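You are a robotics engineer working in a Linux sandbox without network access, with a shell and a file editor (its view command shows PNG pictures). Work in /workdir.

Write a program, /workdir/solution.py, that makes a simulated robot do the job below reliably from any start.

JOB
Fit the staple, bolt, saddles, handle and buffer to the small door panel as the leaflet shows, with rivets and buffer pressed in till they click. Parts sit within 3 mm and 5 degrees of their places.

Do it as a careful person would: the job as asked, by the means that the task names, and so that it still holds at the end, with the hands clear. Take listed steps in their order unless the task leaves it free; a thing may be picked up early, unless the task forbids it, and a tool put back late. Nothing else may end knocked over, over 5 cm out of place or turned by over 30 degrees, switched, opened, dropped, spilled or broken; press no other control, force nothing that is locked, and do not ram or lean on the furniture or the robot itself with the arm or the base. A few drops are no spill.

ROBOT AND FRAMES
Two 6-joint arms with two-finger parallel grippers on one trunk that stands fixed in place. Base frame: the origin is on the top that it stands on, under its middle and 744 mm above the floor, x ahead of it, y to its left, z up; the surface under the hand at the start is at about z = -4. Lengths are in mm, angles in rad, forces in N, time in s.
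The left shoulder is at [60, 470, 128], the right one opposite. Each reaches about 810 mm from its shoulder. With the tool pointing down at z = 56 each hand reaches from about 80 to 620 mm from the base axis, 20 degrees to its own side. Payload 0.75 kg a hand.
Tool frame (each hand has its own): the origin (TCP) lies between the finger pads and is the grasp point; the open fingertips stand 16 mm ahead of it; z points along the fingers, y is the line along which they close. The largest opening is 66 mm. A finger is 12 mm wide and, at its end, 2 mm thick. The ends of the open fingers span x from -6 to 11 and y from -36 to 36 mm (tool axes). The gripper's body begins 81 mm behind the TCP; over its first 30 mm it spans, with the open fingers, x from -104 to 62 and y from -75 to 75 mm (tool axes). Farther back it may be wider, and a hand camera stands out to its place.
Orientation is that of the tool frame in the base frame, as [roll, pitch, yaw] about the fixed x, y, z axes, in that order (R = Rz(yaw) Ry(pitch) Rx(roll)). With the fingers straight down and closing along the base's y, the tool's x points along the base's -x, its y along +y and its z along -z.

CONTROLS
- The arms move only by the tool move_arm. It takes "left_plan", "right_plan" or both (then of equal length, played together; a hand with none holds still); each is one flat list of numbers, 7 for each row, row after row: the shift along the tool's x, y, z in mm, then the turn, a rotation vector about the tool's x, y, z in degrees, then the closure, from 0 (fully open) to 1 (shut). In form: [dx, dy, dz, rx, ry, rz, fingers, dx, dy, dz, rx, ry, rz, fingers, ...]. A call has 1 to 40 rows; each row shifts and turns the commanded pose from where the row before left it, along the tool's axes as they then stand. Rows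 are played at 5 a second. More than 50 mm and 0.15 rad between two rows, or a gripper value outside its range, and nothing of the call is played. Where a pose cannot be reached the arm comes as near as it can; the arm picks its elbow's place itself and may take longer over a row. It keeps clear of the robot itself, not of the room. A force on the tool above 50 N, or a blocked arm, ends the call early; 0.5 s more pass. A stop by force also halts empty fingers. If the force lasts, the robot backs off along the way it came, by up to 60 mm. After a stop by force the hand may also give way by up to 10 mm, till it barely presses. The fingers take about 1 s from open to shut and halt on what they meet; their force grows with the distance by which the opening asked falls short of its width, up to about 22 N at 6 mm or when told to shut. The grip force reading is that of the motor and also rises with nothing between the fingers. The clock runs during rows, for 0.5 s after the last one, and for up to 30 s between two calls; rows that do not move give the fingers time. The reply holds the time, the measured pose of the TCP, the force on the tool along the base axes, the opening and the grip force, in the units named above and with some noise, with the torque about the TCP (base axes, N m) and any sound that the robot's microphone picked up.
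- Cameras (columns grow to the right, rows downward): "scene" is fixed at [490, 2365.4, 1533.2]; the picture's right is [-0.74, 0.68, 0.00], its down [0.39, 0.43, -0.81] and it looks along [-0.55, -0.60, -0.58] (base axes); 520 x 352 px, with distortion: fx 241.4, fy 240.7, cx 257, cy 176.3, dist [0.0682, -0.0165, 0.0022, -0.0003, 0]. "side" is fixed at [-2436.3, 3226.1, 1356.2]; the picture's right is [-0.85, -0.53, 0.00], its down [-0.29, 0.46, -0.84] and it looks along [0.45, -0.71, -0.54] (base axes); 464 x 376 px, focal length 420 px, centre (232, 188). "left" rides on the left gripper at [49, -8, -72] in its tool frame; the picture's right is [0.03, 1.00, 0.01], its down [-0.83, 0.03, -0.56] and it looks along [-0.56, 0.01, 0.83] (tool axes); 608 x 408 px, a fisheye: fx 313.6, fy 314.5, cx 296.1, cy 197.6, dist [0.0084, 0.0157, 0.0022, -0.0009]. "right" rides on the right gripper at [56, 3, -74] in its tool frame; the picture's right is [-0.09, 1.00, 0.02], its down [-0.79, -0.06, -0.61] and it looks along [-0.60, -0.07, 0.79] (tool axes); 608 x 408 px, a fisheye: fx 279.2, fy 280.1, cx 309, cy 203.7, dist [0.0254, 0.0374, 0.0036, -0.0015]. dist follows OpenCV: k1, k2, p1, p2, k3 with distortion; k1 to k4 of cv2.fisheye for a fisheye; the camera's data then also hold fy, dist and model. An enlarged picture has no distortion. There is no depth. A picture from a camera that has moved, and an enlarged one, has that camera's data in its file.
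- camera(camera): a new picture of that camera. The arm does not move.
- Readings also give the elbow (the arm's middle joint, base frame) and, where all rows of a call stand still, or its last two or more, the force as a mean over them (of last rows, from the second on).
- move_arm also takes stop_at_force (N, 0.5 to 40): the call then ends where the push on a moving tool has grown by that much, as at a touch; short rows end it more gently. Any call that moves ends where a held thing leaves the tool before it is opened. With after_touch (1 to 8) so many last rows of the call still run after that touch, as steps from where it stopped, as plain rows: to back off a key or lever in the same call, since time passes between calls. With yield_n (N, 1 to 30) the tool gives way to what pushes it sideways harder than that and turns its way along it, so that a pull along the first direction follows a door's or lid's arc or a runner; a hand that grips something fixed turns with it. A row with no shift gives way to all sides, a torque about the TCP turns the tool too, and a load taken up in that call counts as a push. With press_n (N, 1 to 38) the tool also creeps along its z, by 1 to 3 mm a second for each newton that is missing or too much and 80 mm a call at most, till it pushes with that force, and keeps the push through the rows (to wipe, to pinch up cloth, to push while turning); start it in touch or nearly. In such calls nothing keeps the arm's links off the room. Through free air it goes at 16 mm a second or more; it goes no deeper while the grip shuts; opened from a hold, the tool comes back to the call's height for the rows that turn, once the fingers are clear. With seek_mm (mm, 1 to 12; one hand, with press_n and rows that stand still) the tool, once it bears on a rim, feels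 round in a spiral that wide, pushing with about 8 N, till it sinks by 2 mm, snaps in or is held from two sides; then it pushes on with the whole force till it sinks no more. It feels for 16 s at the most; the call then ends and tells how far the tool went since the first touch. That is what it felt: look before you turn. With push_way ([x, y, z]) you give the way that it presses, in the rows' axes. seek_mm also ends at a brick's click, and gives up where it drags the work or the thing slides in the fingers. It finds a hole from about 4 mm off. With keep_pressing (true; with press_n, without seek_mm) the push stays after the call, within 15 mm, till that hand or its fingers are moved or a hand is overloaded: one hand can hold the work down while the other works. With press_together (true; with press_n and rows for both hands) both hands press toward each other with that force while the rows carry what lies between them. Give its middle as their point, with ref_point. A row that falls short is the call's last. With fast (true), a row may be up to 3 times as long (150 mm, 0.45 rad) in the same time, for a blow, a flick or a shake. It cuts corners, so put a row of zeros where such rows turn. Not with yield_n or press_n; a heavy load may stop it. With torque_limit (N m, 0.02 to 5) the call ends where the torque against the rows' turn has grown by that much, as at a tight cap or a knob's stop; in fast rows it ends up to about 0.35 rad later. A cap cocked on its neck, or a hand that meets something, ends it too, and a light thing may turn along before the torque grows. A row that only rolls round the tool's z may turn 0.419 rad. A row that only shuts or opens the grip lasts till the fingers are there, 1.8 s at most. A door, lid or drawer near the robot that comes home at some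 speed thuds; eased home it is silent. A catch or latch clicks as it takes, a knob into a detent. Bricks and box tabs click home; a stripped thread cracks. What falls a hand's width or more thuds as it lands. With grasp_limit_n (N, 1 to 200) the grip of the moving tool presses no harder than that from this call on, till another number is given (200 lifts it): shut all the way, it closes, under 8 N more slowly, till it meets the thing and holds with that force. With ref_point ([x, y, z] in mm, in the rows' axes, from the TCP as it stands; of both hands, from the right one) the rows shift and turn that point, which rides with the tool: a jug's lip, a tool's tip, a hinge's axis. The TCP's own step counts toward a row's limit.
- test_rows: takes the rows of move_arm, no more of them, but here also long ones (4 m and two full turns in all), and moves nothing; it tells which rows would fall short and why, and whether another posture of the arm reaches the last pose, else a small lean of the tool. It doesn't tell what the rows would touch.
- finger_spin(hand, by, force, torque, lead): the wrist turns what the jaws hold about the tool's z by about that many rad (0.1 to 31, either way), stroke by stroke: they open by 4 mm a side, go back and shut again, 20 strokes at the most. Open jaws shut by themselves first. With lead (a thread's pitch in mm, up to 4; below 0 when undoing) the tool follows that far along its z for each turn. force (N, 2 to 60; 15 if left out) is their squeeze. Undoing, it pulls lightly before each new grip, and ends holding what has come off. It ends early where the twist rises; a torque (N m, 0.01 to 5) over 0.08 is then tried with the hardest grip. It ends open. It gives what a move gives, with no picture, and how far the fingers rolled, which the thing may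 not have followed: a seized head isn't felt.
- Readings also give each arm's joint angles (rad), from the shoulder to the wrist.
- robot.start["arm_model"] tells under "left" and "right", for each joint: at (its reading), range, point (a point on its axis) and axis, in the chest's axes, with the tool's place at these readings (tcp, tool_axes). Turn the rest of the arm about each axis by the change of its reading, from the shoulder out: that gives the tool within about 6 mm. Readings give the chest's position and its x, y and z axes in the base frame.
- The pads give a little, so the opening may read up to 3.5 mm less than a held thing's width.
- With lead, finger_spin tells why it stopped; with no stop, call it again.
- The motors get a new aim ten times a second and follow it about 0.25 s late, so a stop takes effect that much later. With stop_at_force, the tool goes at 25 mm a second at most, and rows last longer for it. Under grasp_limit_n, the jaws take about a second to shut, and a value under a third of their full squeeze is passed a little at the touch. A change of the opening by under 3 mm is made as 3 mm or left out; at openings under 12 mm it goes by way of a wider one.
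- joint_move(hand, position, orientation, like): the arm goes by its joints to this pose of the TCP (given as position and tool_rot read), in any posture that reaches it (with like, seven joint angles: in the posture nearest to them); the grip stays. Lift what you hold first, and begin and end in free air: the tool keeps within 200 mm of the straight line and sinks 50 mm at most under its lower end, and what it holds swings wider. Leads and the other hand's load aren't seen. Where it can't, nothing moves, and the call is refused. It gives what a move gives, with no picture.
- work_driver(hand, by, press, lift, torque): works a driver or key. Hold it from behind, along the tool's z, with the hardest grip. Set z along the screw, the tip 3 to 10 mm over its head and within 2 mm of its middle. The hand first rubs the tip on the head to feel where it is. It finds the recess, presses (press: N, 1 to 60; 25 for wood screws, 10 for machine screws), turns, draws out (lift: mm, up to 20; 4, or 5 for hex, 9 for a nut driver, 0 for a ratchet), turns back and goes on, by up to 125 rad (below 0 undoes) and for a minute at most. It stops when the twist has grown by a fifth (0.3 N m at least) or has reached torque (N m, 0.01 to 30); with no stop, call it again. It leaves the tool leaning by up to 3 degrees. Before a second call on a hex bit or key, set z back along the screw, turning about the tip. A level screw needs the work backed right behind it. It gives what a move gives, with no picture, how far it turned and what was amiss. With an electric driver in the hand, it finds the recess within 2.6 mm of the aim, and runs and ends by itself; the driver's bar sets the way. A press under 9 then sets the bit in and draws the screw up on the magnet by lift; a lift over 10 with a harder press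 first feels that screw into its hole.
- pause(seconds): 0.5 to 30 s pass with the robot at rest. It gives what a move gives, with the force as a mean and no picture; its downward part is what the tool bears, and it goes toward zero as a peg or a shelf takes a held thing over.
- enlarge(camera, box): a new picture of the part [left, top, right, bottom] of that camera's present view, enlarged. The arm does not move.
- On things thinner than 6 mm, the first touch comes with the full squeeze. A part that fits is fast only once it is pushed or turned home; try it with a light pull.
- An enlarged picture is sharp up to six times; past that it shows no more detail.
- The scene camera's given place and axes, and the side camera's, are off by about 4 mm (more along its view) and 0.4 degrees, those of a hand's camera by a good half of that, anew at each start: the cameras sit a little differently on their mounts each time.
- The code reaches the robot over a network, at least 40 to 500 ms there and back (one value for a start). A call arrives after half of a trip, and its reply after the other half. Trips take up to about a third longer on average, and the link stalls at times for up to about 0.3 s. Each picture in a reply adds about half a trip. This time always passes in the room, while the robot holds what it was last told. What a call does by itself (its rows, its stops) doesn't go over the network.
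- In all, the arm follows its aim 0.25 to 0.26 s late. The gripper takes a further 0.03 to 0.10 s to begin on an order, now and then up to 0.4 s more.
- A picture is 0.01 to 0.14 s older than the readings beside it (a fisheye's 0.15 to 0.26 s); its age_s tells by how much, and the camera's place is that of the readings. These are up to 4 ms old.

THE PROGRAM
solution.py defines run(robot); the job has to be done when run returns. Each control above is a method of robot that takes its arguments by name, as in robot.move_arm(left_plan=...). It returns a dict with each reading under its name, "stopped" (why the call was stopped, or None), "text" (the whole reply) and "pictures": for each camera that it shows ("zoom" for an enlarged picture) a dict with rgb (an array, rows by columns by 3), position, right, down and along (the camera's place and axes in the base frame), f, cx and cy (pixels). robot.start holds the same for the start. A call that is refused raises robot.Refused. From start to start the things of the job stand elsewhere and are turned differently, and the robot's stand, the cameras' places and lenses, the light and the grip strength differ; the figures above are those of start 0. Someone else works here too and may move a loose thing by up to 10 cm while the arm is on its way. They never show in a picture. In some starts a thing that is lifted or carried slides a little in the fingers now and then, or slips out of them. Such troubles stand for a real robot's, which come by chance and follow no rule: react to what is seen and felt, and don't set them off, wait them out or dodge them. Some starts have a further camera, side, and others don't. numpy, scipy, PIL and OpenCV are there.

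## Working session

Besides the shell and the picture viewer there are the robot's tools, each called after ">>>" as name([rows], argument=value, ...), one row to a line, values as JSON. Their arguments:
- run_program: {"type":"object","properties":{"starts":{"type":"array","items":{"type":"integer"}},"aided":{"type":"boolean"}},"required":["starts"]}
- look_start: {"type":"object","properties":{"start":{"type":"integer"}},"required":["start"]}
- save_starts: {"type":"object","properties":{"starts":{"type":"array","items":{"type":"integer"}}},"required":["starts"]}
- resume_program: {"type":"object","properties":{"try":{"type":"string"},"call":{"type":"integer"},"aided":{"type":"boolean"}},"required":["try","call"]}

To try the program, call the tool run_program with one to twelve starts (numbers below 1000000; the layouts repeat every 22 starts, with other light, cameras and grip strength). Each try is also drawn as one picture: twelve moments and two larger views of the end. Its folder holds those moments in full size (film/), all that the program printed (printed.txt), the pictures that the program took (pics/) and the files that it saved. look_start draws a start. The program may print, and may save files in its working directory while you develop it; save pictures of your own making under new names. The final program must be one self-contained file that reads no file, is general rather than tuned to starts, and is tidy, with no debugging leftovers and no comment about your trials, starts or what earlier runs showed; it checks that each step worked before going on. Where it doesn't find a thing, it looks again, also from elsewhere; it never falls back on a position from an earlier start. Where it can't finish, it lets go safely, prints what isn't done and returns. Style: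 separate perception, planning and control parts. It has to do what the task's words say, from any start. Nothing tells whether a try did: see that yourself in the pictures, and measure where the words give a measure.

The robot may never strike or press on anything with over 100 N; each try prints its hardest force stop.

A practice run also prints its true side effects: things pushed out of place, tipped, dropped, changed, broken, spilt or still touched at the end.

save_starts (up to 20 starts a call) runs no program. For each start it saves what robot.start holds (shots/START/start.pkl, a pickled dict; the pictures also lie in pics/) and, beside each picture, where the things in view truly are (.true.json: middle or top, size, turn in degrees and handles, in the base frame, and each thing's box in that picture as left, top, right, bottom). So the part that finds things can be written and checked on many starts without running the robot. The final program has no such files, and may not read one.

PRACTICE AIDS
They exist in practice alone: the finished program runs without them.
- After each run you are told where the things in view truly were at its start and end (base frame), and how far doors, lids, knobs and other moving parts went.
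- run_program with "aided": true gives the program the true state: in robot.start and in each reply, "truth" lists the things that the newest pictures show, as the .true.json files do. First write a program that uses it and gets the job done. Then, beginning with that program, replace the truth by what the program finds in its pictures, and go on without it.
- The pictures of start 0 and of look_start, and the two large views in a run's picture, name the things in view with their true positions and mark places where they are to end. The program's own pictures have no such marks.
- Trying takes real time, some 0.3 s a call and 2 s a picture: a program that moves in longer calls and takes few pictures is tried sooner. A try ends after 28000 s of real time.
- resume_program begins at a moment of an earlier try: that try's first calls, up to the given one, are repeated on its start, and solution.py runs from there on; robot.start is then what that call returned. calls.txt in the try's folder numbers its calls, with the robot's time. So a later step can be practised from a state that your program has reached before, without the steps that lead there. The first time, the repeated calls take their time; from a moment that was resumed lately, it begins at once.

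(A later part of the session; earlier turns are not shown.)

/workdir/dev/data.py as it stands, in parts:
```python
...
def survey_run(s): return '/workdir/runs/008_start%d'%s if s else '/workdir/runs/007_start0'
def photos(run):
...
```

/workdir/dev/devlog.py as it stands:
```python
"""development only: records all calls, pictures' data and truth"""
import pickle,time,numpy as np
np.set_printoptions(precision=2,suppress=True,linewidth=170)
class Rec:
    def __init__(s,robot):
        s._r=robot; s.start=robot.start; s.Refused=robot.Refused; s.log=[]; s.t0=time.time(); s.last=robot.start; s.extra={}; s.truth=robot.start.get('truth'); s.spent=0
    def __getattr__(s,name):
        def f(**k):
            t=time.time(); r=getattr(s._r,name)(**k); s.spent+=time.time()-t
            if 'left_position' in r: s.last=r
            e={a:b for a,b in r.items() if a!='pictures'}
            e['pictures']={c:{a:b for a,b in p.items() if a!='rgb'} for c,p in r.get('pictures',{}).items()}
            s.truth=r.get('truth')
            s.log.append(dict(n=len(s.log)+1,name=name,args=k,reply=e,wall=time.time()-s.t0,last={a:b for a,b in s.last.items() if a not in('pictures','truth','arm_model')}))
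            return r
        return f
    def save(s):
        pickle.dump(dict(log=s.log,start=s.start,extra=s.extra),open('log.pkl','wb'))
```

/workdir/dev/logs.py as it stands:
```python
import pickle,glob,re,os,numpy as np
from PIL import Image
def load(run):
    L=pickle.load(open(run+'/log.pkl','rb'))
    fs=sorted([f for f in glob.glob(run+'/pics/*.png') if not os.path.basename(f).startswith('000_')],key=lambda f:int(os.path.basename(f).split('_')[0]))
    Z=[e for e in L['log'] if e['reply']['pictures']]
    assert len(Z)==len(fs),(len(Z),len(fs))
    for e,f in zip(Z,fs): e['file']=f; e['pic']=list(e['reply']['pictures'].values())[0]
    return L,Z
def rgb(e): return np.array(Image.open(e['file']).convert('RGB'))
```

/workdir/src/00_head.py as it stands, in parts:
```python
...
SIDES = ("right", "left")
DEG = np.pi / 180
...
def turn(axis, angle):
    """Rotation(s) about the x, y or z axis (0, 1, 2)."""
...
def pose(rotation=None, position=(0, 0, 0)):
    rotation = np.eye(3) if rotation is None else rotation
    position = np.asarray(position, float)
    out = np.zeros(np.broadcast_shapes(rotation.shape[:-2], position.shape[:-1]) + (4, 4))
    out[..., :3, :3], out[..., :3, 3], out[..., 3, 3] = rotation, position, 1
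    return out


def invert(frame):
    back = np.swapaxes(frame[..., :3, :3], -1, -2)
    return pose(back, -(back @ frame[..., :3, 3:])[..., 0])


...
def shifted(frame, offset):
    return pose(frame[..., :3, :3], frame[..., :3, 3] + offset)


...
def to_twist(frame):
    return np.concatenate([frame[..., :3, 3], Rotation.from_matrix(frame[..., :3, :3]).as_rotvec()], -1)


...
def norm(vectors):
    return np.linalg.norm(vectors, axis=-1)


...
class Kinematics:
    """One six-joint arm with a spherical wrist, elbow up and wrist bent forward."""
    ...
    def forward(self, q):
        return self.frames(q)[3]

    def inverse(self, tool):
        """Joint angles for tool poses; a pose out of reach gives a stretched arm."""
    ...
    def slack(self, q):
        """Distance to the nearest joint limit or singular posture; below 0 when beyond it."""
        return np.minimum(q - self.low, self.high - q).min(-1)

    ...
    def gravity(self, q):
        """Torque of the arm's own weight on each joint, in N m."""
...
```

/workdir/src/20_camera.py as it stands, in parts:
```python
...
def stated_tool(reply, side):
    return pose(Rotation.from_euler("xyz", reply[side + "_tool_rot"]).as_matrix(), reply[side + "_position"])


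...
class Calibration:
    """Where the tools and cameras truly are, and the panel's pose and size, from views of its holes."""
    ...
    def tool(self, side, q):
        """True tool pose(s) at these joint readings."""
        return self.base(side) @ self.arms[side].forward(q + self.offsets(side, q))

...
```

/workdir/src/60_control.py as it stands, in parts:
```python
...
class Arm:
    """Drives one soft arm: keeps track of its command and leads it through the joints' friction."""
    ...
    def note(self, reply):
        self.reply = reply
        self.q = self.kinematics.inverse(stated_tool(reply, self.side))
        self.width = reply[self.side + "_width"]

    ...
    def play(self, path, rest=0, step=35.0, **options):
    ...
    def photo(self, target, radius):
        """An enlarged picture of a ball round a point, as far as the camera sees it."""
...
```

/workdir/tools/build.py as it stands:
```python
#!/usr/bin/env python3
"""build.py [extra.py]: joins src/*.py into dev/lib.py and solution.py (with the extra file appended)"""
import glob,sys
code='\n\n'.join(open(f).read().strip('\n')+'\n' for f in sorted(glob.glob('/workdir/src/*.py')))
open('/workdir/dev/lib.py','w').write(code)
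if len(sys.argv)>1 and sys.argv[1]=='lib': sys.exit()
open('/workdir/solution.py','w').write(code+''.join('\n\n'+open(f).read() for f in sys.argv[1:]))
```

View /tmp/a.png

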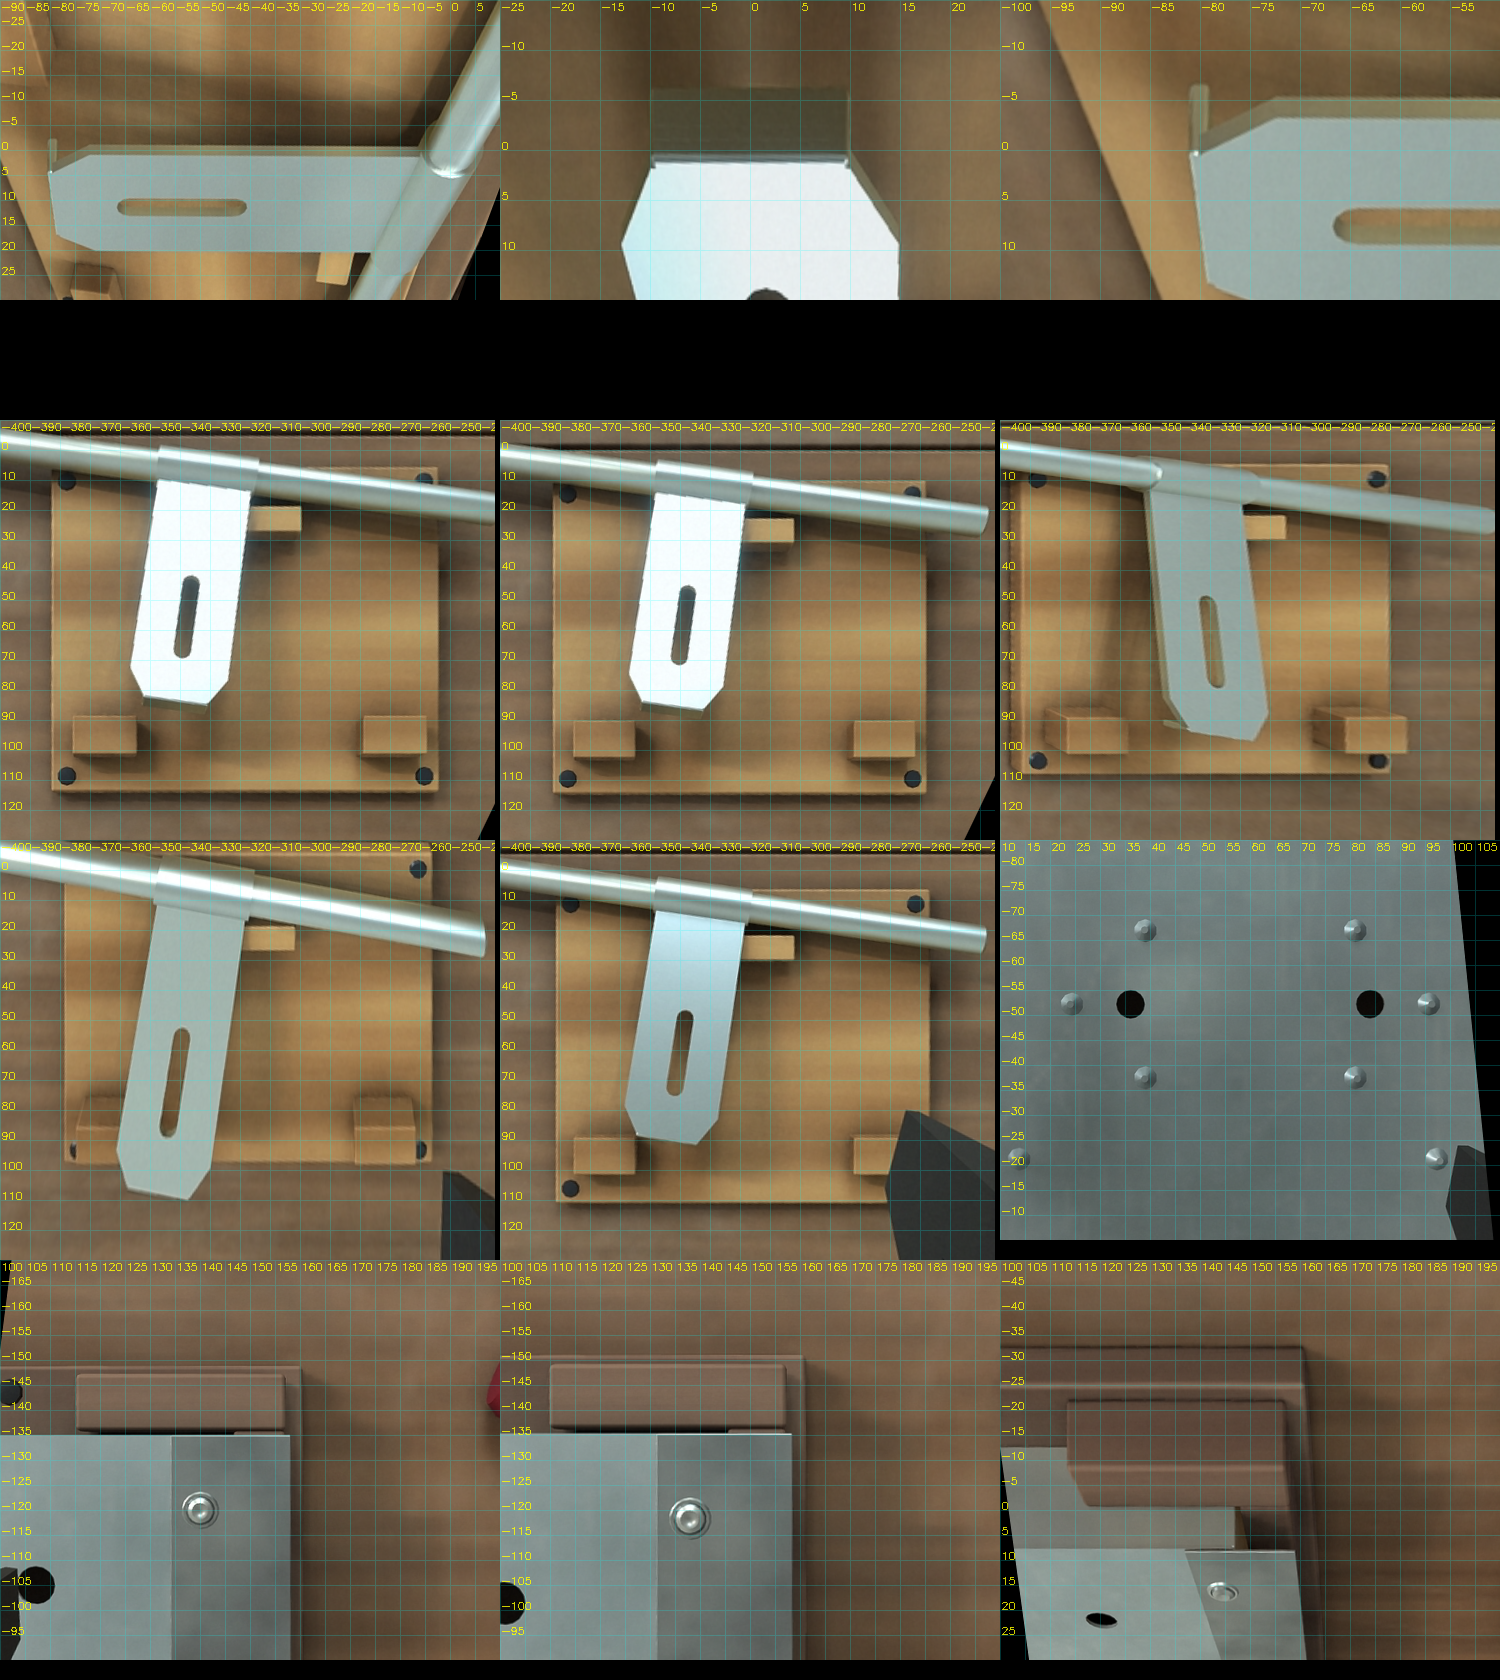

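```bash
cd /workdir && python3 - <<'E'
import sys; sys.path.insert(0,'/workdir/dev')
from data import *
np.set_printoptions(precision=1)
for k in range(12):
    L,Z=load(survey_run(k))
    for side in SIDES:
        K=Kinematics(L['start'],side); A=[]
        for e in L['log']:
            if e['reply'].get('stopped') and side=='right': break
            if 'ctl' in e and e['ctl'][0]==side:
                _,q0,q,c=e['ctl']; A.append((c-q,q-q0,K.gravity(q)))
        A=np.array(A); out=[]
        for j in range(6):
            ok=abs(A[:,1,j])>.01; sg=np.sign(A[ok,1,j]); M=np.column_stack([sg,A[ok,2,j]]); y=A[ok,0,j]*1e3
            x=np.linalg.solve(M.T@M+np.diag([0,.01]),M.T@y); out.append((*x,np.std(M@x-y)))
        out=np.array(out); print(k,side[0],out[:,0],out[1:5,1],out[:,2])
E
```

```text
0 r [ 1.  10.4  8.7  4.   3.8  3. ] [ -1.8  -1.9 -12.2  -5. ] [3.1 5.1 5.4 2.6 2.9 4. ]
0 l [ 1.6 12.6 11.   2.2  1.3  4.1] [-1.9 -1.2 -7.8 -8. ] [4.1 8.2 8.1 1.9 7.2 3.3]
1 r [ 1.7 12.3 10.5  2.6  2.6  5.2] [ -1.9  -2.1  -9.1 -10.2] [3.5 4.4 8.1 1.9 5.4 2.9]
1 l [ 2.1 11.   5.7  2.4  2.8  4.2] [-1.9 -1.6 -8.2 -7.7] [2.2 5.6 6.1 2.4 2.3 2.6]
2 r [ 1.4 11.3  7.7  2.6  3.6  2.6] [-1.9 -1.7 -7.6 -5.4] [3.2 4.3 7.  2.2 5.3 3.9]
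2 l [ 2.3 11.4  9.1  2.9  3.8  4. ] [-1.9 -2.3 -3.7 11.5] [2.1 5.3 5.3 1.7 4.1 3.1]
3 r [-0.  12.2  8.5  0.7  4.9  3. ] [-1.8 -2.1 -9.8 -3.6] [1.7 4.2 4.5 1.9 2.2 2.6]
3 l [ 1.5  9.6  0.9  1.5 -1.5  2.2] [ -2.7  -0.4  -8.1 -19.1] [ 3.9  6.4 12.5  2.3  6.7  6. ]
4 r [-1.4 12.9  4.4  0.3  0.7  2.3] [ -1.9  -1.6 -13.7 -10.8] [1.9 3.4 6.7 1.8 2.4 2.2]
4 l [1.3 9.2 5.2 3.  3.6 4.3] [-1.9 -1.6 -8.6 -4.7] [2.4 6.9 6.4 2.4 4.1 2.1]
5 r [ 1.2 12.   9.3  1.5  2.8  5.2] [-1.6 -2.  -7.4  0.3] [2.1 4.5 3.7 2.4 3.5 2. ]
5 l [ 0.2 11.5  5.7  2.3  2.5  1.3] [ -2.1  -1.3  -8.4 -11.8] [4.3 4.5 5.9 1.1 3.3 4.8]
6 r [ 2.1 11.5  6.5  1.9  0.8  5. ] [ -2.1  -1.2  -6.3 -31.7] [5.2 4.2 7.4 2.1 4.8 4.3]
6 l [0.8 9.7 8.2 2.9 4.  2.8] [-1.8 -1.1 -5.6  7.8] [3.9 3.6 7.1 2.6 3.3 3.7]
7 r [ 3.2 10.1  4.   1.   0.6  5.1] [ -2.   -2.  -10.   -3.2] [4.3 4.  5.8 2.4 3.4 4.4]
7 l [ 0.4 11.1  5.1  1.3  3.3  3.4] [-1.8 -1.9 -7.   1.3] [1.9 4.7 5.3 1.7 3.6 3.2]
8 r [-0.2 11.5  6.8 -0.2  4.   2.5] [ -1.9  -1.7 -10.5   3.5] [3.2 4.  5.1 2.8 2.4 4.1]
8 l [ 1.4 13.1  7.5  1.9  1.5  3. ] [ -1.9  -1.7 -12.9 -12.6] [3.2 3.9 4.6 0.9 2.9 3.9]
9 r [ 2.7 13.8  7.1  2.1  5.8  3.5] [-1.7 -1.9 -5.4 10.5] [2.7 3.2 6.8 1.7 2.6 2.9]
9 l [ 2.2 10.8  5.9  2.5  5.   4.5] [ -2.1  -1.8 -12.6   8.6] [ 4.5  7.7 10.1  3.1  4.9  4.4]
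10 r [ 0.9 12.5  4.5  2.3 -0.   4.8] [ -2.1  -1.6 -11.1 -22. ] [1.4 3.9 7.8 1.2 5.9 2.6]
10 l [ 0.8 10.1  6.7 -1.8  6.1  2.2] [ -2.4  -1.8 -23.9   5.8] [2.7 6.9 6.4 3.5 4.4 3.5]
11 r [-0.  15.4 10.6  4.   7.1  2.4] [-1.6 -3.3 -0.2 -3.1] [ 3.3  7.1 15.3  2.   5.   4.5]
11 l [3.3 8.8 3.1 2.1 2.5 1.8] [ -2.3  -0.4 -11.6  -5.6] [6.4 6.7 6.7 3.4 5.5 6.3]
```

```bash
cd /workdir && cat > dev/x_ctl.py <<'E'
import sys; sys.path.insert(0,'/workdir/dev')
from devlog import *
FRICTION = np.array([2.5,12,7,2.7,4,4.5])*1e-3
GIVE = np.array([2,1.9,1.7,9,6,9])*1e-3
def run(robot):
    robot=Rec(robot); cal=Calibration(robot.start); side='right'; a=Arm(robot,side,cal); K=a.kinematics
    lag=np.array([-FRICTION,FRICTION])
    def glide(T,step,tag,rest=1):
        goal=K.inverse(T); q0=a.q.copy(); e=goal-q0; up=(e>0).astype(int); mv=abs(e)>3e-4
        lead=np.where(mv,lag[up,range(6)],a.command-q0+GIVE*K.gravity(q0))
        n=int(norm(T[:3,3]-a.tool[:3,3])/step)+1
        a.play([q-GIVE*K.gravity(q)+lead for q in np.linspace(q0,goal,n+1)[1:]],rest=rest)
        robot.log[-1]['ctl']=(side,q0,a.q.copy(),a.command.copy(),goal,tag)
        seen=a.command-a.q+GIVE*K.gravity(a.q)
        for j in np.nonzero(mv)[0]: lag[up[j],j]+=.5*(seen[j]-lag[up[j],j])
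        return a.tool[:3,3]-T[:3,3]
    try:
        for s in SIDES:
            T=pose(turn(1,np.pi),[290,-cal.arms[s].sign*440,220])
            r=robot.joint_move(hand=s,position=list(T[:3,3]),orientation=list(Rotation.from_matrix(T[:3,:3]).as_euler('xyz')),like=list(np.insert(cal.arms[s].inverse(T),2,0)))
            if s==side: a.note(r); a.command=K.inverse(T)
        for k,(p,yaw,tilt) in enumerate((([330,-100,110],90,-40),([400,-300,110],0,30),([250,-50,110],0,0),([330,-100,110],170,-40),([300,-250,110],-60,30),([350,0,110],60,-40))*2):
            T=pose(turn(2,yaw*DEG)@turn(1,np.pi-tilt*DEG),p); q=K.inverse(T)
            if K.slack(q)<0: T=T@pose(turn(2,np.pi)); q=K.inverse(T)
            if K.slack(q)<0: continue
            a.play([q-GIVE*K.gravity(q)+.5*FRICTION*np.sign(q-a.q)],rest=1)
            print(k,a.tool[:3,3]-T[:3,3],*[glide(T,4,'settle') for _ in range(4)])
            print('   ',*[glide(shifted(T,[0,0,-d]),3 if k<6 else 1,'down') for d in (15,19,21,31)])
            q0=a.q.copy(); a.play([],rest=4); print('    still',(a.q-q0)*1e3)
    finally: robot.save()
E
python3 tools/build.py dev/x_ctl.py
```

```text
(no output)
```

>>> run_program(starts=[1], aided=true)

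```text
start 1: the program ran to its end; ended at 170 s after 82 calls; force stops 0; side effects: none; picture: runs/009_start1/film.png
truly, at the start (base frame, mm): wide-footed staple middle [396.0, -223.0, 7.0], turned -134.0 degrees; heavy hasp bolt middle [365.0, 413.0, 3.0], turned 111.0 degrees; bolt saddle middle [411.0, -444.0, 1.0], turned 8.0 degrees; bolt saddle middle [139.0, -220.0, 1.0], turned -161.0 degrees; pull handle middle [460.0, 192.0, 13.0], turned -10.0 degrees; brass rivet middle [551.0, -364.0, -1.0], turned 98.0 degrees; brass rivet middle [152.0, -348.0, -1.0], turned -116.0 degrees; brass rivet middle [474.0, 58.0, -1.0], turned 105.0 degrees; brass rivet middle [485.0, -30.0, -1.0], turned -21.0 degrees; brass rivet middle [481.0, -198.0, -1.0], turned -27.0 degrees; brass rivet middle [422.0, -290.0, -1.0], turned 102.0 degrees; brass rivet middle [191.0, -145.0, -1.0], turned 63.0 degrees; brass rivet middle [503.0, -360.0, -1.0], turned -32.0 degrees; rubber buffer middle [238.0, -203.0, 4.0], turned 166.0 degrees
truly, at the end (base frame, mm): wide-footed staple middle [396.0, -223.0, 7.0], turned -134.0 degrees; heavy hasp bolt middle [365.0, 413.0, 3.0], turned 111.0 degrees; bolt saddle middle [411.0, -444.0, 1.0], turned 8.0 degrees; bolt saddle middle [139.0, -220.0, 1.0], turned -161.0 degrees; pull handle middle [460.0, 192.0, 13.0], turned -10.0 degrees; brass rivet middle [551.0, -364.0, -1.0], turned 98.0 degrees; brass rivet middle [152.0, -348.0, -1.0], turned -116.0 degrees; brass rivet middle [474.0, 58.0, -1.0], turned 105.0 degrees; brass rivet middle [485.0, -30.0, -1.0], turned -21.0 degrees; brass rivet middle [481.0, -198.0, -1.0], turned -27.0 degrees; brass rivet middle [422.0, -290.0, -1.0], turned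 102.0 degrees; brass rivet middle [503.0, -360.0, -1.0], turned -32.0 degrees; rubber buffer middle [238.0, -203.0, 4.0], turned 166.0 degrees; small door panel middle [315.0, 15.0, 14.0], turned -83.0 degrees; hinge carton middle [151.0, 757.0, 3.0], turned -3.0 degrees; door leaflet middle [624.0, 38.0, 127.0], turned -82.0 degrees
1 [-0.8 -0.8  2.9] [ 0.  -0.1  1.5] [-0.9 -0.7 -1.5] [ 0.  -0.9  1.3] [-0.2 -0.1  0.2]
    [ 0.1 -0.9 -2.5] [-0.1 -0.2 -0.2] [ 0.  -0.4 -0.5] [-1.1  0.4 -0.7]
    still [0. 0. 0. 0. 0. 0.]
2 [-1.2 -0.9  2.6] [-0.6  0.3  1.7] [0.2 0.3 0.7] [-0.1  0.3  0.6] [-0.1  0.3  0.6]
    [-0.6  0.6  0.9] [-0.5  0.2  0.6] [-1.4  0.6 -0.3] [0.  0.5 0.6]
    still [-0.79  1.08  0.    1.93 -0.27 -1.42]
3 [ 0.9  1.6 -2.1] [ 0.   0.2 -2.1] [-0.1  0.8 -0.7] [ 0.1 -0.3  0.3] [-0.2 -0.5 -0.9]
    [ 1.   0.3 -0.3] [ 0.2  0.5 -0.6] [ 0.5 -0.1 -0.5] [-0.9  0.1  0.4]
    still [0. 0. 0. 0. 0. 0.]
4 [ 1.2  1.2 -1.8] [ 0.2 -0.3  0.1] [-0.2 -0.5 -1.1] [0.7 0.7 0.4] [1.1 0.9 0.6]
    [-0.2  0.2 -0.9] [ 0.3 -0.3 -1.2] [ 0.2 -0.7 -0. ] [0.  0.1 0.4]
    still [0. 0. 0. 0. 0. 0.]
7 [ 0.3  0.6 -1.3] [ 0.  -0.2 -0.1] [-0.2 -0.1 -0.8] [-0.5  0.1 -0.4] [0.5 0.8 1. ]
    [ 0.3 -0.3 -0.5] [ 0.8 -0.3 -0.2] [ 0.2  0.1 -0.5] [-0.6  2.1 -0.5]
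    still [0. 0. 0. 0. 0. 0.]
8 [-1.1 -0.1  0.4] [-1.1  0.2  2.3] [-1.3  0.7  2.3] [ 0.7 -0.1  2. ] [-0.1 -0.2 -0.8]
    [-0.2 -0.8  0. ] [ 0.  -0.   1.2] [-1.7  0.6 -0.8] [ 0.3 -0.7  1.2]
    still [0. 0. 0. 0. 0. 0.]
9 [ 1.9  1.1 -2.2] [ 0.1 -1.5 -1.4] [0.5 1.2 0.5] [ 0.3 -0.7 -0.1] [-0.5 -0.  -0.3]
    [2.  0.2 1.3] [0.2 0.4 0.5] [ 0.4  0.8 -0.2] [-0.7 -0.2  0.9]
    still [-0.11 -0.71  1.15 -0.57 -1.61 -1.06]
10 [0.8 1.6 0.1] [ 0.3  0.3 -0.3] [-0.1  0.   0.5] [ 0.2 -0.5 -0.7] [ 0.1 -0.1 -1.2]
    [-0.7  0.4 -0.1] [-0.3  0.7  0.8] [ 1.2  0.2 -0.3] [-0.2  0.1  0.4]
    still [0. 0. 0. 0. 0. 0.]
```

```bash
cd /workdir && python3 - <<'E'
import sys; sys.path.insert(0,'/workdir/dev')
from data import *
np.set_printoptions(formatter={'float':lambda x:'%5.1f'%x})
GIVE = np.array([2,1.9,1.7,9,6,9])*1e-3
L,Z=load('runs/009_start1'); K=Kinematics(L['start'],'right'); pc=None; t=0
for e in L['log'][:52]:
    dt=e['reply']['t']-t; t=e['reply']['t']
    if 'ctl' in e:
        _,q0,q,c,g,tag=e['ctl']
        print(tag[0],len(e['args']['right_plan'])//7,'%.1f'%dt,'want',(g-q0)*1e3,'got',(q-q0)*1e3,'lag',(c-q+GIVE*K.gravity(q))*1e3)
    else: print(e['name'],'%.1f'%dt)
print(L['log'][5]['reply']['text'])
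E
```

```text
joint_move 1.1
joint_move 1.7
move_arm 2.7
s 2 1.5 want [  0.5  10.1  -1.5  -2.5  -3.9   1.8] got [ -0.2   5.4  -0.7  -1.7  -5.1   0.8] lag [  3.2  16.7  -7.8  -3.5  -2.8   5.4]
s 2 1.3 want [  0.7   4.7  -0.9  -0.8   1.1   0.9] got [  1.5   7.6  -0.9   0.2   7.5   2.0] lag [  2.1  11.4  -7.4  -4.1  -2.4   4.0]
s 2 1.4 want [ -0.8  -2.9   0.1  -1.1  -6.3  -1.0] got [ -3.1  -7.9   1.6   0.1  -6.7  -9.8] lag [ -0.1  -7.1  -8.9  -4.8  -3.1   4.3]
s 2 1.3 want [  2.4   5.0  -1.5  -1.2   0.3   8.8] got [  3.1   4.1  -1.2  -2.5   1.4   8.9] lag [  1.7  13.7  -7.8  -2.9  -0.3   4.4]
d 7 2.3 want [ -0.7  28.8  26.1 -33.4 -48.8  43.4] got [  0.3  34.1  30.4 -48.2 -52.6  57.7] lag [ -2.3   8.0   2.7  11.2   0.5  -9.9]
d 2 1.4 want [ -1.0   2.6   2.3   4.4  -8.8  -1.6] got [ -1.3   4.1   0.0   8.2  -4.2  -2.1] lag [ -1.5   9.2   7.2  -1.1  -6.0   0.4]
d 2 1.3 want [  0.3   2.6   5.6  -9.1 -10.9   7.0] got [  0.5   4.4   4.8 -10.8  -8.0  13.7] lag [ -1.8   8.1   6.8   5.5  -6.6  -9.4]
d 5 1.9 want [ -0.2  19.1  16.5 -27.1 -34.1  27.8] got [ -0.1  16.6  22.6 -25.2 -42.4  26.9] lag [ -1.9  11.5   0.3   2.8   3.1  -5.2]
move_arm 1.8
move_arm 3.3
s 2 1.3 want [ -2.1   8.1  -3.9   1.2  -1.9   0.2] got [ -0.1   5.3  -5.2  -0.0  -0.0   1.9] lag [ -3.6  13.1  -6.3   2.0  -2.9   0.8]
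s 2 1.4 want [ -2.0   2.9   1.3   1.2  -1.9  -1.7] got [ -2.4   2.5  -0.5   1.9  -1.2  -2.8] lag [ -2.3  12.0   5.2   0.7  -2.7   1.3]
s 2 1.3 want [  0.4   0.4   1.8  -0.7  -0.7   1.2] got [ -0.6  -1.0   1.9   2.7  -1.9  -6.2] lag [  3.1  13.2   4.2   0.3  -1.1   1.8]
s 2 1.4 want [  1.0   1.4  -0.1  -3.4   1.2   7.4] got [  0.0   0.0   0.0   0.0   0.0   0.0] lag [  3.6  13.9   4.1  -1.5   1.4   5.5]
d 7 2.3 want [  1.0  15.0  30.0  -3.4 -42.6   7.4] got [  1.3  13.5  29.3   0.0 -42.8   3.1] lag [  2.8  14.7   5.0  -3.2  -1.5   6.0]
d 3 1.6 want [ -0.3   5.5   8.3  -3.5 -11.3   4.3] got [ -0.6   3.2   9.8   0.0 -13.0  -0.6] lag [  3.0  16.2   3.0  -5.0   0.1   8.8]
d 2 1.3 want [  0.3   4.3   2.1  -3.5  -4.0   4.9] got [  4.2   6.7  -0.6  -5.0  -0.3  12.9] lag [ -0.9  12.7   6.5  -1.7  -4.4  -1.6]
d 5 1.9 want [ -3.9   8.4  20.5   1.5 -32.1  -8.0] got [ -3.2  10.1  15.5   0.8 -27.5  -3.4] lag [ -3.2  12.2  10.1   1.8  -7.3  -3.8]
move_arm 1.8
move_arm 5.7
s 2 1.4 want [  0.5 -10.1   8.0   0.0  -1.2  -5.1] got [ -0.0  -6.1   8.6   0.9  -4.1  -9.6] lag [  3.4 -13.5   7.1  -2.3  -2.1   2.9]
s 2 1.3 want [  0.5  -4.0  -0.6  -0.9   2.8   4.4] got [  1.1  -2.4  -0.5  -1.8  -0.5   5.2] lag [  2.6 -13.1  -6.9  -1.6   4.2   1.6]
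s 2 1.3 want [ -0.6  -1.6  -0.0   0.9   3.3  -0.7] got [ -0.1  -0.3  -2.3  -0.0   8.5  -0.2] lag [ -3.3 -13.6  -4.7   2.3  -2.7   0.1]
s 2 1.4 want [ -0.5  -1.3   2.2   0.9  -5.2  -0.6] got [ -0.5  -1.3   5.5  -0.0  -7.0   3.1] lag [ -3.1 -13.0   4.1   2.7  -1.7  -3.2]
d 6 2.2 want [ -0.0  22.6  17.6 -14.8 -28.8  31.0] got [ -1.3  25.3  15.4 -17.2 -29.2  32.5] lag [ -1.8  10.4   8.0   0.3  -2.2   0.5]
d 3 1.6 want [  1.3   3.6   7.4  -2.0  -7.6   7.8] got [  1.8   5.3   8.0  -5.4 -10.4   6.9] lag [  2.4  10.1   6.2   2.5   0.3   2.1]
d 2 1.3 want [ -0.5   1.6   1.9   1.1  -1.2   5.5] got [ -1.5   4.1  -0.2   1.6   0.4   3.6] lag [ -2.1   8.5   8.6   1.8  -2.7   3.6]
d 5 2.0 want [  1.0  14.1  14.0 -12.0 -21.2  25.5] got [  1.9  11.6  14.9  -8.1 -21.7  26.0] lag [  1.8  12.1   6.7  -3.1  -1.3   2.2]
move_arm 1.7
move_arm 6.9
s 2 1.3 want [ -1.6  -6.4   0.6   5.8   6.4   2.4] got [ -2.3  -9.4   3.6   4.8   2.4  -1.1] lag [ -1.9 -10.0   4.1   3.0   3.9   6.0]
s 2 1.4 want [  0.7   3.0  -3.0   1.0   4.0   3.5] got [  0.5   3.6   0.5   0.6   1.0   5.5] lag [  2.4  10.3 -10.4   2.9   4.9   2.2]
s 2 1.3 want [  0.2  -0.6  -3.5   0.4   3.0  -2.0] got [ -0.7   1.5  -8.0   0.8   4.6  -1.0] lag [  3.4 -13.5  -4.2   2.3   1.9  -2.4]
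s 2 1.3 want [  0.9  -2.1   4.5  -0.5  -1.5  -1.0] got [  1.1  -0.2   0.3  -3.4  -1.2  -1.0] lag [  2.1 -14.3   9.9   1.9  -1.9  -1.9]
d 7 2.4 want [ -0.2  21.8  28.7  -1.6 -43.3  22.1] got [  0.6  25.2  28.0  -1.3 -42.8  21.7] lag [  1.4   7.2   8.4   0.1  -2.3   3.7]
d 3 1.5 want [ -0.8   3.3   6.8  -1.7 -12.0   6.4] got [ -1.9   5.5   8.5  -2.4 -15.2   9.4] lag [ -1.1   6.7   6.4   1.0   1.2   0.5]
d 2 1.3 want [  1.1   1.2   1.3   0.0  -2.5  -0.0] got [ -0.4   0.3   2.6  -0.3  -2.7  -2.4] lag [  3.8   8.6   5.9   1.3  -0.3   2.9]
d 5 2.0 want [  1.5  18.4  13.0  -3.5 -28.3  17.5] got [ -0.4  15.1  14.0  -0.1 -31.4  12.5] lag [  4.9  11.6   5.6  -2.8   2.8   6.9]
move_arm 1.7
move_arm 2.7
s 2 1.4 want [ -1.1  -3.5  -1.6   4.6   5.5  -7.4] got [ -3.9  -5.7   1.9   8.0  -1.4 -10.7] lag [  1.1 -11.2  -9.9  -0.9   9.6   1.4]
s 2 1.3 want [  2.7   2.2  -3.5  -3.3   6.9   3.3] got [  1.9   2.7  -1.1  -2.6   3.4   6.8] lag [  4.8   9.5 -10.5  -1.9   9.6   0.9]
s 2 1.4 want [  0.8  -0.4  -2.4  -0.7   3.5  -3.5] got [  0.7   0.1  -2.8   4.1   5.4 -10.4] lag [  4.4 -12.8  -9.0  -6.3   6.0   6.7]
s 2 1.3 want [  0.1  -0.5   0.4  -4.8  -1.9   6.9] got [  1.6  -2.0   0.3  -9.1  -5.3  12.5] lag [  2.9 -11.1   6.2   0.3   4.7  -2.9]
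d 18 4.5 want [ -1.5  29.4  26.5 -30.5 -44.3  37.9] got [ -1.5  31.4  26.4 -34.6 -44.1  43.2] lag [ -0.3   7.8   6.2   2.4   2.7  -5.4]
d 5 1.9 want [ -0.0   6.0   6.8  -6.2 -12.8   7.4] got [ -1.0   8.6   4.7  -9.0 -11.9  10.3] lag [  0.6   6.2   8.3   3.1   1.8  -5.7]
d 3 1.6 want [  0.9   1.5   5.3  -2.6  -7.3   3.5] got [  1.1   5.3   1.0   1.4  -1.5  -5.4] lag [  4.2   3.7  11.6  -2.3  -3.5   4.8]
d 11 3.1 want [ -0.2  17.1  20.0 -32.7 -37.0  43.5] got [  3.7  18.3  20.8 -31.2 -42.3  38.7] lag [  0.4   4.4   8.6  -1.8   4.7   5.0]
move_arm 1.7
t: 9.7
left_position: [290.5, 440.7, 216.6]
left_tool_rot: [-3.141, -0.016, -3.14]
left_contact_force: [1.9, 0.9, 0.4]
left_ft_torque: [0.06, 0.07, 0.03]
left_width: 66.0
left_grasp_force: 0.1
left_joint angles: [0.126, -0.408, 0.0, 2.014, 0.002, 1.55, 0.126]
left_elbow: [-4.0, 478.0, 426.9]
right_position: [400.0, -300.9, 111.3]
right_tool_rot: [-3.14, 0.526, -3.136]
right_contact_force: [0.3, 1.1, -1.0]
right_ft_torque: [-0.04, 0.08, -0.06]
right_width: 66.0
right_grasp_force: 0.0
right_joint angles: [0.614, -0.089, 0.0, 2.176, -0.482, 0.67, 0.932]
right_elbow: [87.0, -450.9, 431.9]
right joints allow a turn about the tool's z of: [2.094, -4.014]
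chest position: [-0.1, -0.0, 128.2]
chest axes: [[1.0, 0.0, 0.0], [0.0, 1.0, 0.0], [0.0, 0.0, 1.0]]
```

```bash
cd /workdir && python3 - <<'E'
import sys; sys.path.insert(0,'/workdir/dev')
from data import *
np.set_printoptions(formatter={'float':lambda x:'%5.2f'%x})
for k in (0,1,2):
    L,cal,P=photos(survey_run(k)); D=[]
    for p in P:
        r=p.e['last']; K=cal.arms[p.side]
        qa=K.inverse(stated_tool(r,p.side)); qb=np.delete(r[p.side+'_joint angles'],2)
        D.append([(qa-p.q)*1e3,(qb-p.q)*1e3,(qa-qb)*1e3,to_twist(invert(K.forward(p.q))@K.forward(qa))*[1,1,1,1e3,1e3,1e3],to_twist(invert(K.forward(p.q))@K.forward(qb))*[1,1,1,1e3,1e3,1e3]])
    print(1.48*np.median(np.abs(D),0))
print(P[3].e['pic'],P[3].e['reply'].keys())
GIVE = np.array([2,1.9,1.7,9,6,9])*1e-3
np.set_printoptions(formatter={'float':lambda x:'%5.1f'%x})
L,Z=load('runs/009_start1'); K=Kinematics(L['start'],'right'); pc=None; t=0
for e in L['log'][:32]:
    qb=np.delete(e['reply']['right_joint angles'],2)
    if 'ctl' in e:
        _,q0,q,c,g,tag=e['ctl']
        print(tag[0],'dcmd',(c-pc)*1e3 if pc is not None else '','got',(qb-pb)*1e3,'lag',(c-qb+GIVE*K.gravity(q))*1e3); pc=c
    else: print(e['name'],(qb-pb)*1e3 if pc is not None else ''); pc=None
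    pb=qb
E
```

```text
[[ 0.78  1.04  1.23  1.59  1.65  1.04]
 [ 0.80  1.37  1.67  1.38  1.35  1.50]
 [ 0.64  0.96  1.10  1.00  1.00  1.06]
 [ 0.18  0.31  0.24  2.18  1.14  1.24]
 [ 0.32  0.44  0.24  1.86  1.05  2.28]]
[[ 0.84  1.40  1.99  0.69  1.25  1.53]
 [ 0.83  0.96  1.84  1.02  1.23  1.70]
 [ 0.79  0.86  0.86  0.96  1.26  1.29]
 [ 0.32  0.30  0.29  0.88  0.87  0.64]
 [ 0.58  0.32  0.41  1.20  1.33  1.91]]
[[ 1.22  1.30  3.32  1.12  2.78  1.27]
 [ 1.11  1.31  3.02  0.91  3.16  2.19]
 [ 0.96  0.89  1.40  0.90  1.55  1.62]
 [ 0.46  0.11  0.30  1.27  1.26  0.83]
 [ 0.50  0.30  0.32  1.31  0.96  1.15]]
{'position': array([127.30, -194.60, 194.90]), 'right': array([-0.65,  0.75,  0.11]), 'down': array([ 0.34,  0.17,  0.92]), 'along': array([ 0.68,  0.64, -0.37]), 'f': 497.9, 'cx': 342.6, 'cy': 450.6, 'age_s': 0.221} dict_keys(['stopped', 'text', '1.75 times; it has an f, cx and cy of its own', 'truth', 'pictures'])
joint_move 
joint_move 
move_arm 
s dcmd  got [  2.0   7.0   0.0  -2.0  -7.0   2.0] lag [  2.5  15.9  -7.4  -5.1  -2.8   6.9]
s dcmd [  0.3   2.3  -0.4  -0.4   8.0   0.5] got [  0.0   7.0   0.0  -1.0   7.0   2.0] lag [  2.9  11.3  -7.8  -4.5  -1.8   5.4]
s dcmd [ -5.3 -26.3   0.0  -0.5  -7.4  -9.5] got [ -2.0  -7.0   0.0   1.0  -5.0  -9.0] lag [ -0.5  -8.1  -7.8  -6.0  -4.2   4.9]
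s dcmd [  4.9  24.9  -0.0  -0.6   4.2   9.0] got [  2.0   3.0   0.0  -1.0   0.0   7.0] lag [  2.5  13.8  -7.8  -5.6   0.0   6.9]
d dcmd [ -3.8  28.2  41.1 -34.0 -51.6  43.4] got [  0.0  34.0  30.0 -48.0 -52.0  56.0] lag [ -1.3   8.2   3.0   8.3   0.2  -5.7]
d dcmd [ -0.5   5.2   4.5  -4.0 -10.7   8.1] got [  0.0   3.0   0.0   7.0  -5.0   0.0] lag [ -1.8  10.5   7.5  -2.8  -5.5   2.4]
d dcmd [  0.3   3.3   4.5  -4.2  -8.6   3.9] got [  0.0   5.0   5.0  -8.0  -7.0  10.0] lag [ -1.5   8.8   6.9   1.0  -7.1  -3.7]
d dcmd [ -0.2  19.9  16.2 -27.8 -32.6  31.1] got [  0.0  18.0  21.0 -27.0 -42.0  28.0] lag [ -1.7  10.8   2.0   0.1   2.3  -0.5]
move_arm [  0.0   0.0   0.0   0.0   0.0   0.0]
move_arm 
s dcmd  got [  0.0   5.0  -7.0   0.0   0.0   0.0] lag [ -2.7  12.2  -4.3   0.8  -4.6   3.4]
s dcmd [ -1.0   1.4  10.9   0.6  -0.9  -2.3] got [ -2.0   2.0   2.0   2.0  -4.0  -2.0] lag [ -1.7  11.7   4.6  -0.6  -1.6   3.1]
s dcmd [  4.8   0.2   0.9   2.3  -0.4  -5.8] got [  0.0   0.0   0.0   1.0   0.0  -3.0] lag [  3.1  11.8   5.5   0.7  -1.9   0.3]
s dcmd [  0.5   0.7  -0.1  -1.7   2.6   3.7] got [  0.0   0.0   0.0   0.0   0.0   0.0] lag [  3.5  12.5   5.4  -1.0   0.6   4.0]
d dcmd [  0.5  14.2  30.2  -1.7 -45.7   3.7] got [  0.0  12.0  31.0   2.0 -43.0   0.0] lag [  4.0  14.8   4.5  -4.8  -2.1   7.7]
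d dcmd [ -0.3   4.7   7.9  -1.7 -11.4   2.1] got [  0.0   3.0   9.0   0.0 -12.0   0.0] lag [  3.7  16.5   3.5  -6.5  -1.5   9.9]
d dcmd [  0.3   3.2   2.9  -1.8  -4.9   2.4] got [  5.0   6.0   0.0  -5.0  -2.0  14.0] lag [ -1.0  13.8   6.4  -3.2  -4.4  -1.7]
d dcmd [ -5.5   9.5  19.2   4.3 -30.3  -5.6] got [ -3.0  12.0  16.0   2.0 -26.0  -6.0] lag [ -3.5  11.3   9.5  -0.9  -8.7  -1.3]
move_arm [  0.0   2.0   0.0   0.0   0.0   0.0]
move_arm 
s dcmd  got [  0.0  -5.0   8.0   0.0  -7.0  -9.0] lag [  2.9 -14.4   7.3  -0.9  -0.8   3.1]
s dcmd [  0.3  -2.0 -14.6  -1.1   5.8   3.9] got [  0.0  -4.0   0.0  -2.0   0.0   4.0] lag [  3.1 -12.4  -7.3  -0.0   4.9   3.0]
s dcmd [ -6.0  -0.8  -0.0   3.9   1.7  -1.7] got [  0.0   0.0  -1.0   0.0   9.0   1.0] lag [ -2.9 -13.2  -6.3   3.9  -2.4   0.4]
s dcmd [ -0.3  -0.6  14.3   0.4  -6.0  -0.3] got [  0.0   0.0   3.0   0.0  -6.0   4.0] lag [ -3.1 -13.9   5.0   4.3  -2.4  -3.9]
d dcmd [ -0.0  48.5  19.4 -19.4 -29.6  36.2] got [ -2.0  25.0  16.0 -17.0 -29.0  31.0] lag [ -1.2   9.8   8.2   1.8  -3.1   1.3]
d dcmd [  6.0   5.0   6.3  -3.2  -7.8   8.6] got [  2.0   5.0   9.0  -5.0 -11.0   7.0] lag [  2.8   9.8   5.5   3.5   0.1   2.9]
d dcmd [ -6.0   2.4   2.2   0.9  -2.6   5.1] got [ -2.0   4.0   0.0   1.0   0.0   4.0] lag [ -1.1   8.2   7.7   3.5  -2.5   4.0]
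d dcmd [  5.7  15.3  13.0 -12.8 -20.3  24.6] got [  2.0  12.0  14.0  -7.0 -21.0  24.0] lag [  2.6  11.5   6.6  -2.5  -2.0   4.5]
move_arm [  0.0   0.0   0.0   0.0   0.0   0.0]
```

```bash
cd /workdir && cat > dev/x_ctl2.py <<'E'
import sys; sys.path.insert(0,'/workdir/dev')
from devlog import *
FRICTION = np.array([2.5,12,7,2.7,4,4.5])*1e-3
GIVE = np.array([2,1.9,1.7,9,6,9])*1e-3
def run(robot):
    robot=Rec(robot); cal=Calibration(robot.start); side='right'; a=Arm(robot,side,cal); K=a.kinematics
    try:
        for s in SIDES:
            T=pose(turn(1,np.pi),[290,-cal.arms[s].sign*440,220])
            r=robot.joint_move(hand=s,position=list(T[:3,3]),orientation=list(Rotation.from_matrix(T[:3,:3]).as_euler('xyz')),like=list(np.insert(cal.arms[s].inverse(T),2,0)))
            if s==side: a.note(r); a.command=K.inverse(T)
        for size,n in ((.04,10),(.15,5),(.4,2),(.9,1),(2,1),(5,1),(1,5)):
            T=pose(turn(1,np.pi-20*DEG),[400,-300,160]); a.play([K.inverse(T)],rest=1)
            T=shifted(T,[0,0,-25]); a.play([K.inverse(T)],rest=2,step=5)
            for i in range(12):
                path=[]
                for j in range(n): T=shifted(T,[0,0,-size]); path.append(K.inverse(T))
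                a.play(path,rest=2); p=a.photo(T[:3,3],5)
                robot.log[-1]['ctl']=(size,n,a.command.copy(),a.q.copy(),p.q)
        for box in ([300,200,400,204],[300,200,320,220],[0,200,608,210],[100,0,500,400]):
            t=time.time()
            try: print(box,robot.enlarge(camera=side,box=box)['pictures']['zoom']['rgb'].shape,time.time()-t)
            except robot.Refused as e: print(e)
    finally: robot.save()
E
python3 tools/build.py dev/x_ctl2.py
```

```text
(no output)
```

>>> run_program(starts=[1], aided=true)

```text
start 1: the program ran to its end; ended at 261 s after 188 calls; force stops 0; side effects: none; picture: runs/010_start1/film.png
truly, at the start (base frame, mm): wide-footed staple middle [396.0, -223.0, 7.0], turned -134.0 degrees; heavy hasp bolt middle [365.0, 413.0, 3.0], turned 111.0 degrees; bolt saddle middle [411.0, -444.0, 1.0], turned 8.0 degrees; bolt saddle middle [139.0, -220.0, 1.0], turned -161.0 degrees; pull handle middle [460.0, 192.0, 13.0], turned -10.0 degrees; brass rivet middle [551.0, -364.0, -1.0], turned 98.0 degrees; brass rivet middle [152.0, -348.0, -1.0], turned -116.0 degrees; brass rivet middle [474.0, 58.0, -1.0], turned 105.0 degrees; brass rivet middle [485.0, -30.0, -1.0], turned -21.0 degrees; brass rivet middle [481.0, -198.0, -1.0], turned -27.0 degrees; brass rivet middle [422.0, -290.0, -1.0], turned 102.0 degrees; brass rivet middle [191.0, -145.0, -1.0], turned 63.0 degrees; brass rivet middle [503.0, -360.0, -1.0], turned -32.0 degrees; rubber buffer middle [238.0, -203.0, 4.0], turned 166.0 degrees
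truly, at the end (base frame, mm): wide-footed staple middle [396.0, -223.0, 7.0], turned -134.0 degrees; heavy hasp bolt middle [365.0, 413.0, 3.0], turned 111.0 degrees; bolt saddle middle [411.0, -444.0, 1.0], turned 8.0 degrees; pull handle middle [460.0, 192.0, 13.0], turned -10.0 degrees; brass rivet middle [551.0, -364.0, -1.0], turned 98.0 degrees; brass rivet middle [474.0, 58.0, -1.0], turned 105.0 degrees; brass rivet middle [485.0, -30.0, -1.0], turned -21.0 degrees; brass rivet middle [481.0, -198.0, -1.0], turned -27.0 degrees; brass rivet middle [422.0, -290.0, -1.0], turned 102.0 degrees; brass rivet middle [503.0, -360.0, -1.0], turned -32.0 degrees; small door panel middle [315.0, 15.0, 14.0], turned -83.0 degrees; door leaflet middle [624.0, 38.0, 127.0], turned -82.0 degrees; hinge carton middle [151.0, 757.0, 3.0], turned -3.0 degrees
[300, 200, 400, 204] (608, 608, 3) 1.3308367729187012
[300, 200, 320, 220] (608, 608, 3) 1.0888850688934326
[0, 200, 608, 210] (608, 608, 3) 1.1419641971588135
[100, 0, 500, 400] (608, 608, 3) 1.0690300464630127
```

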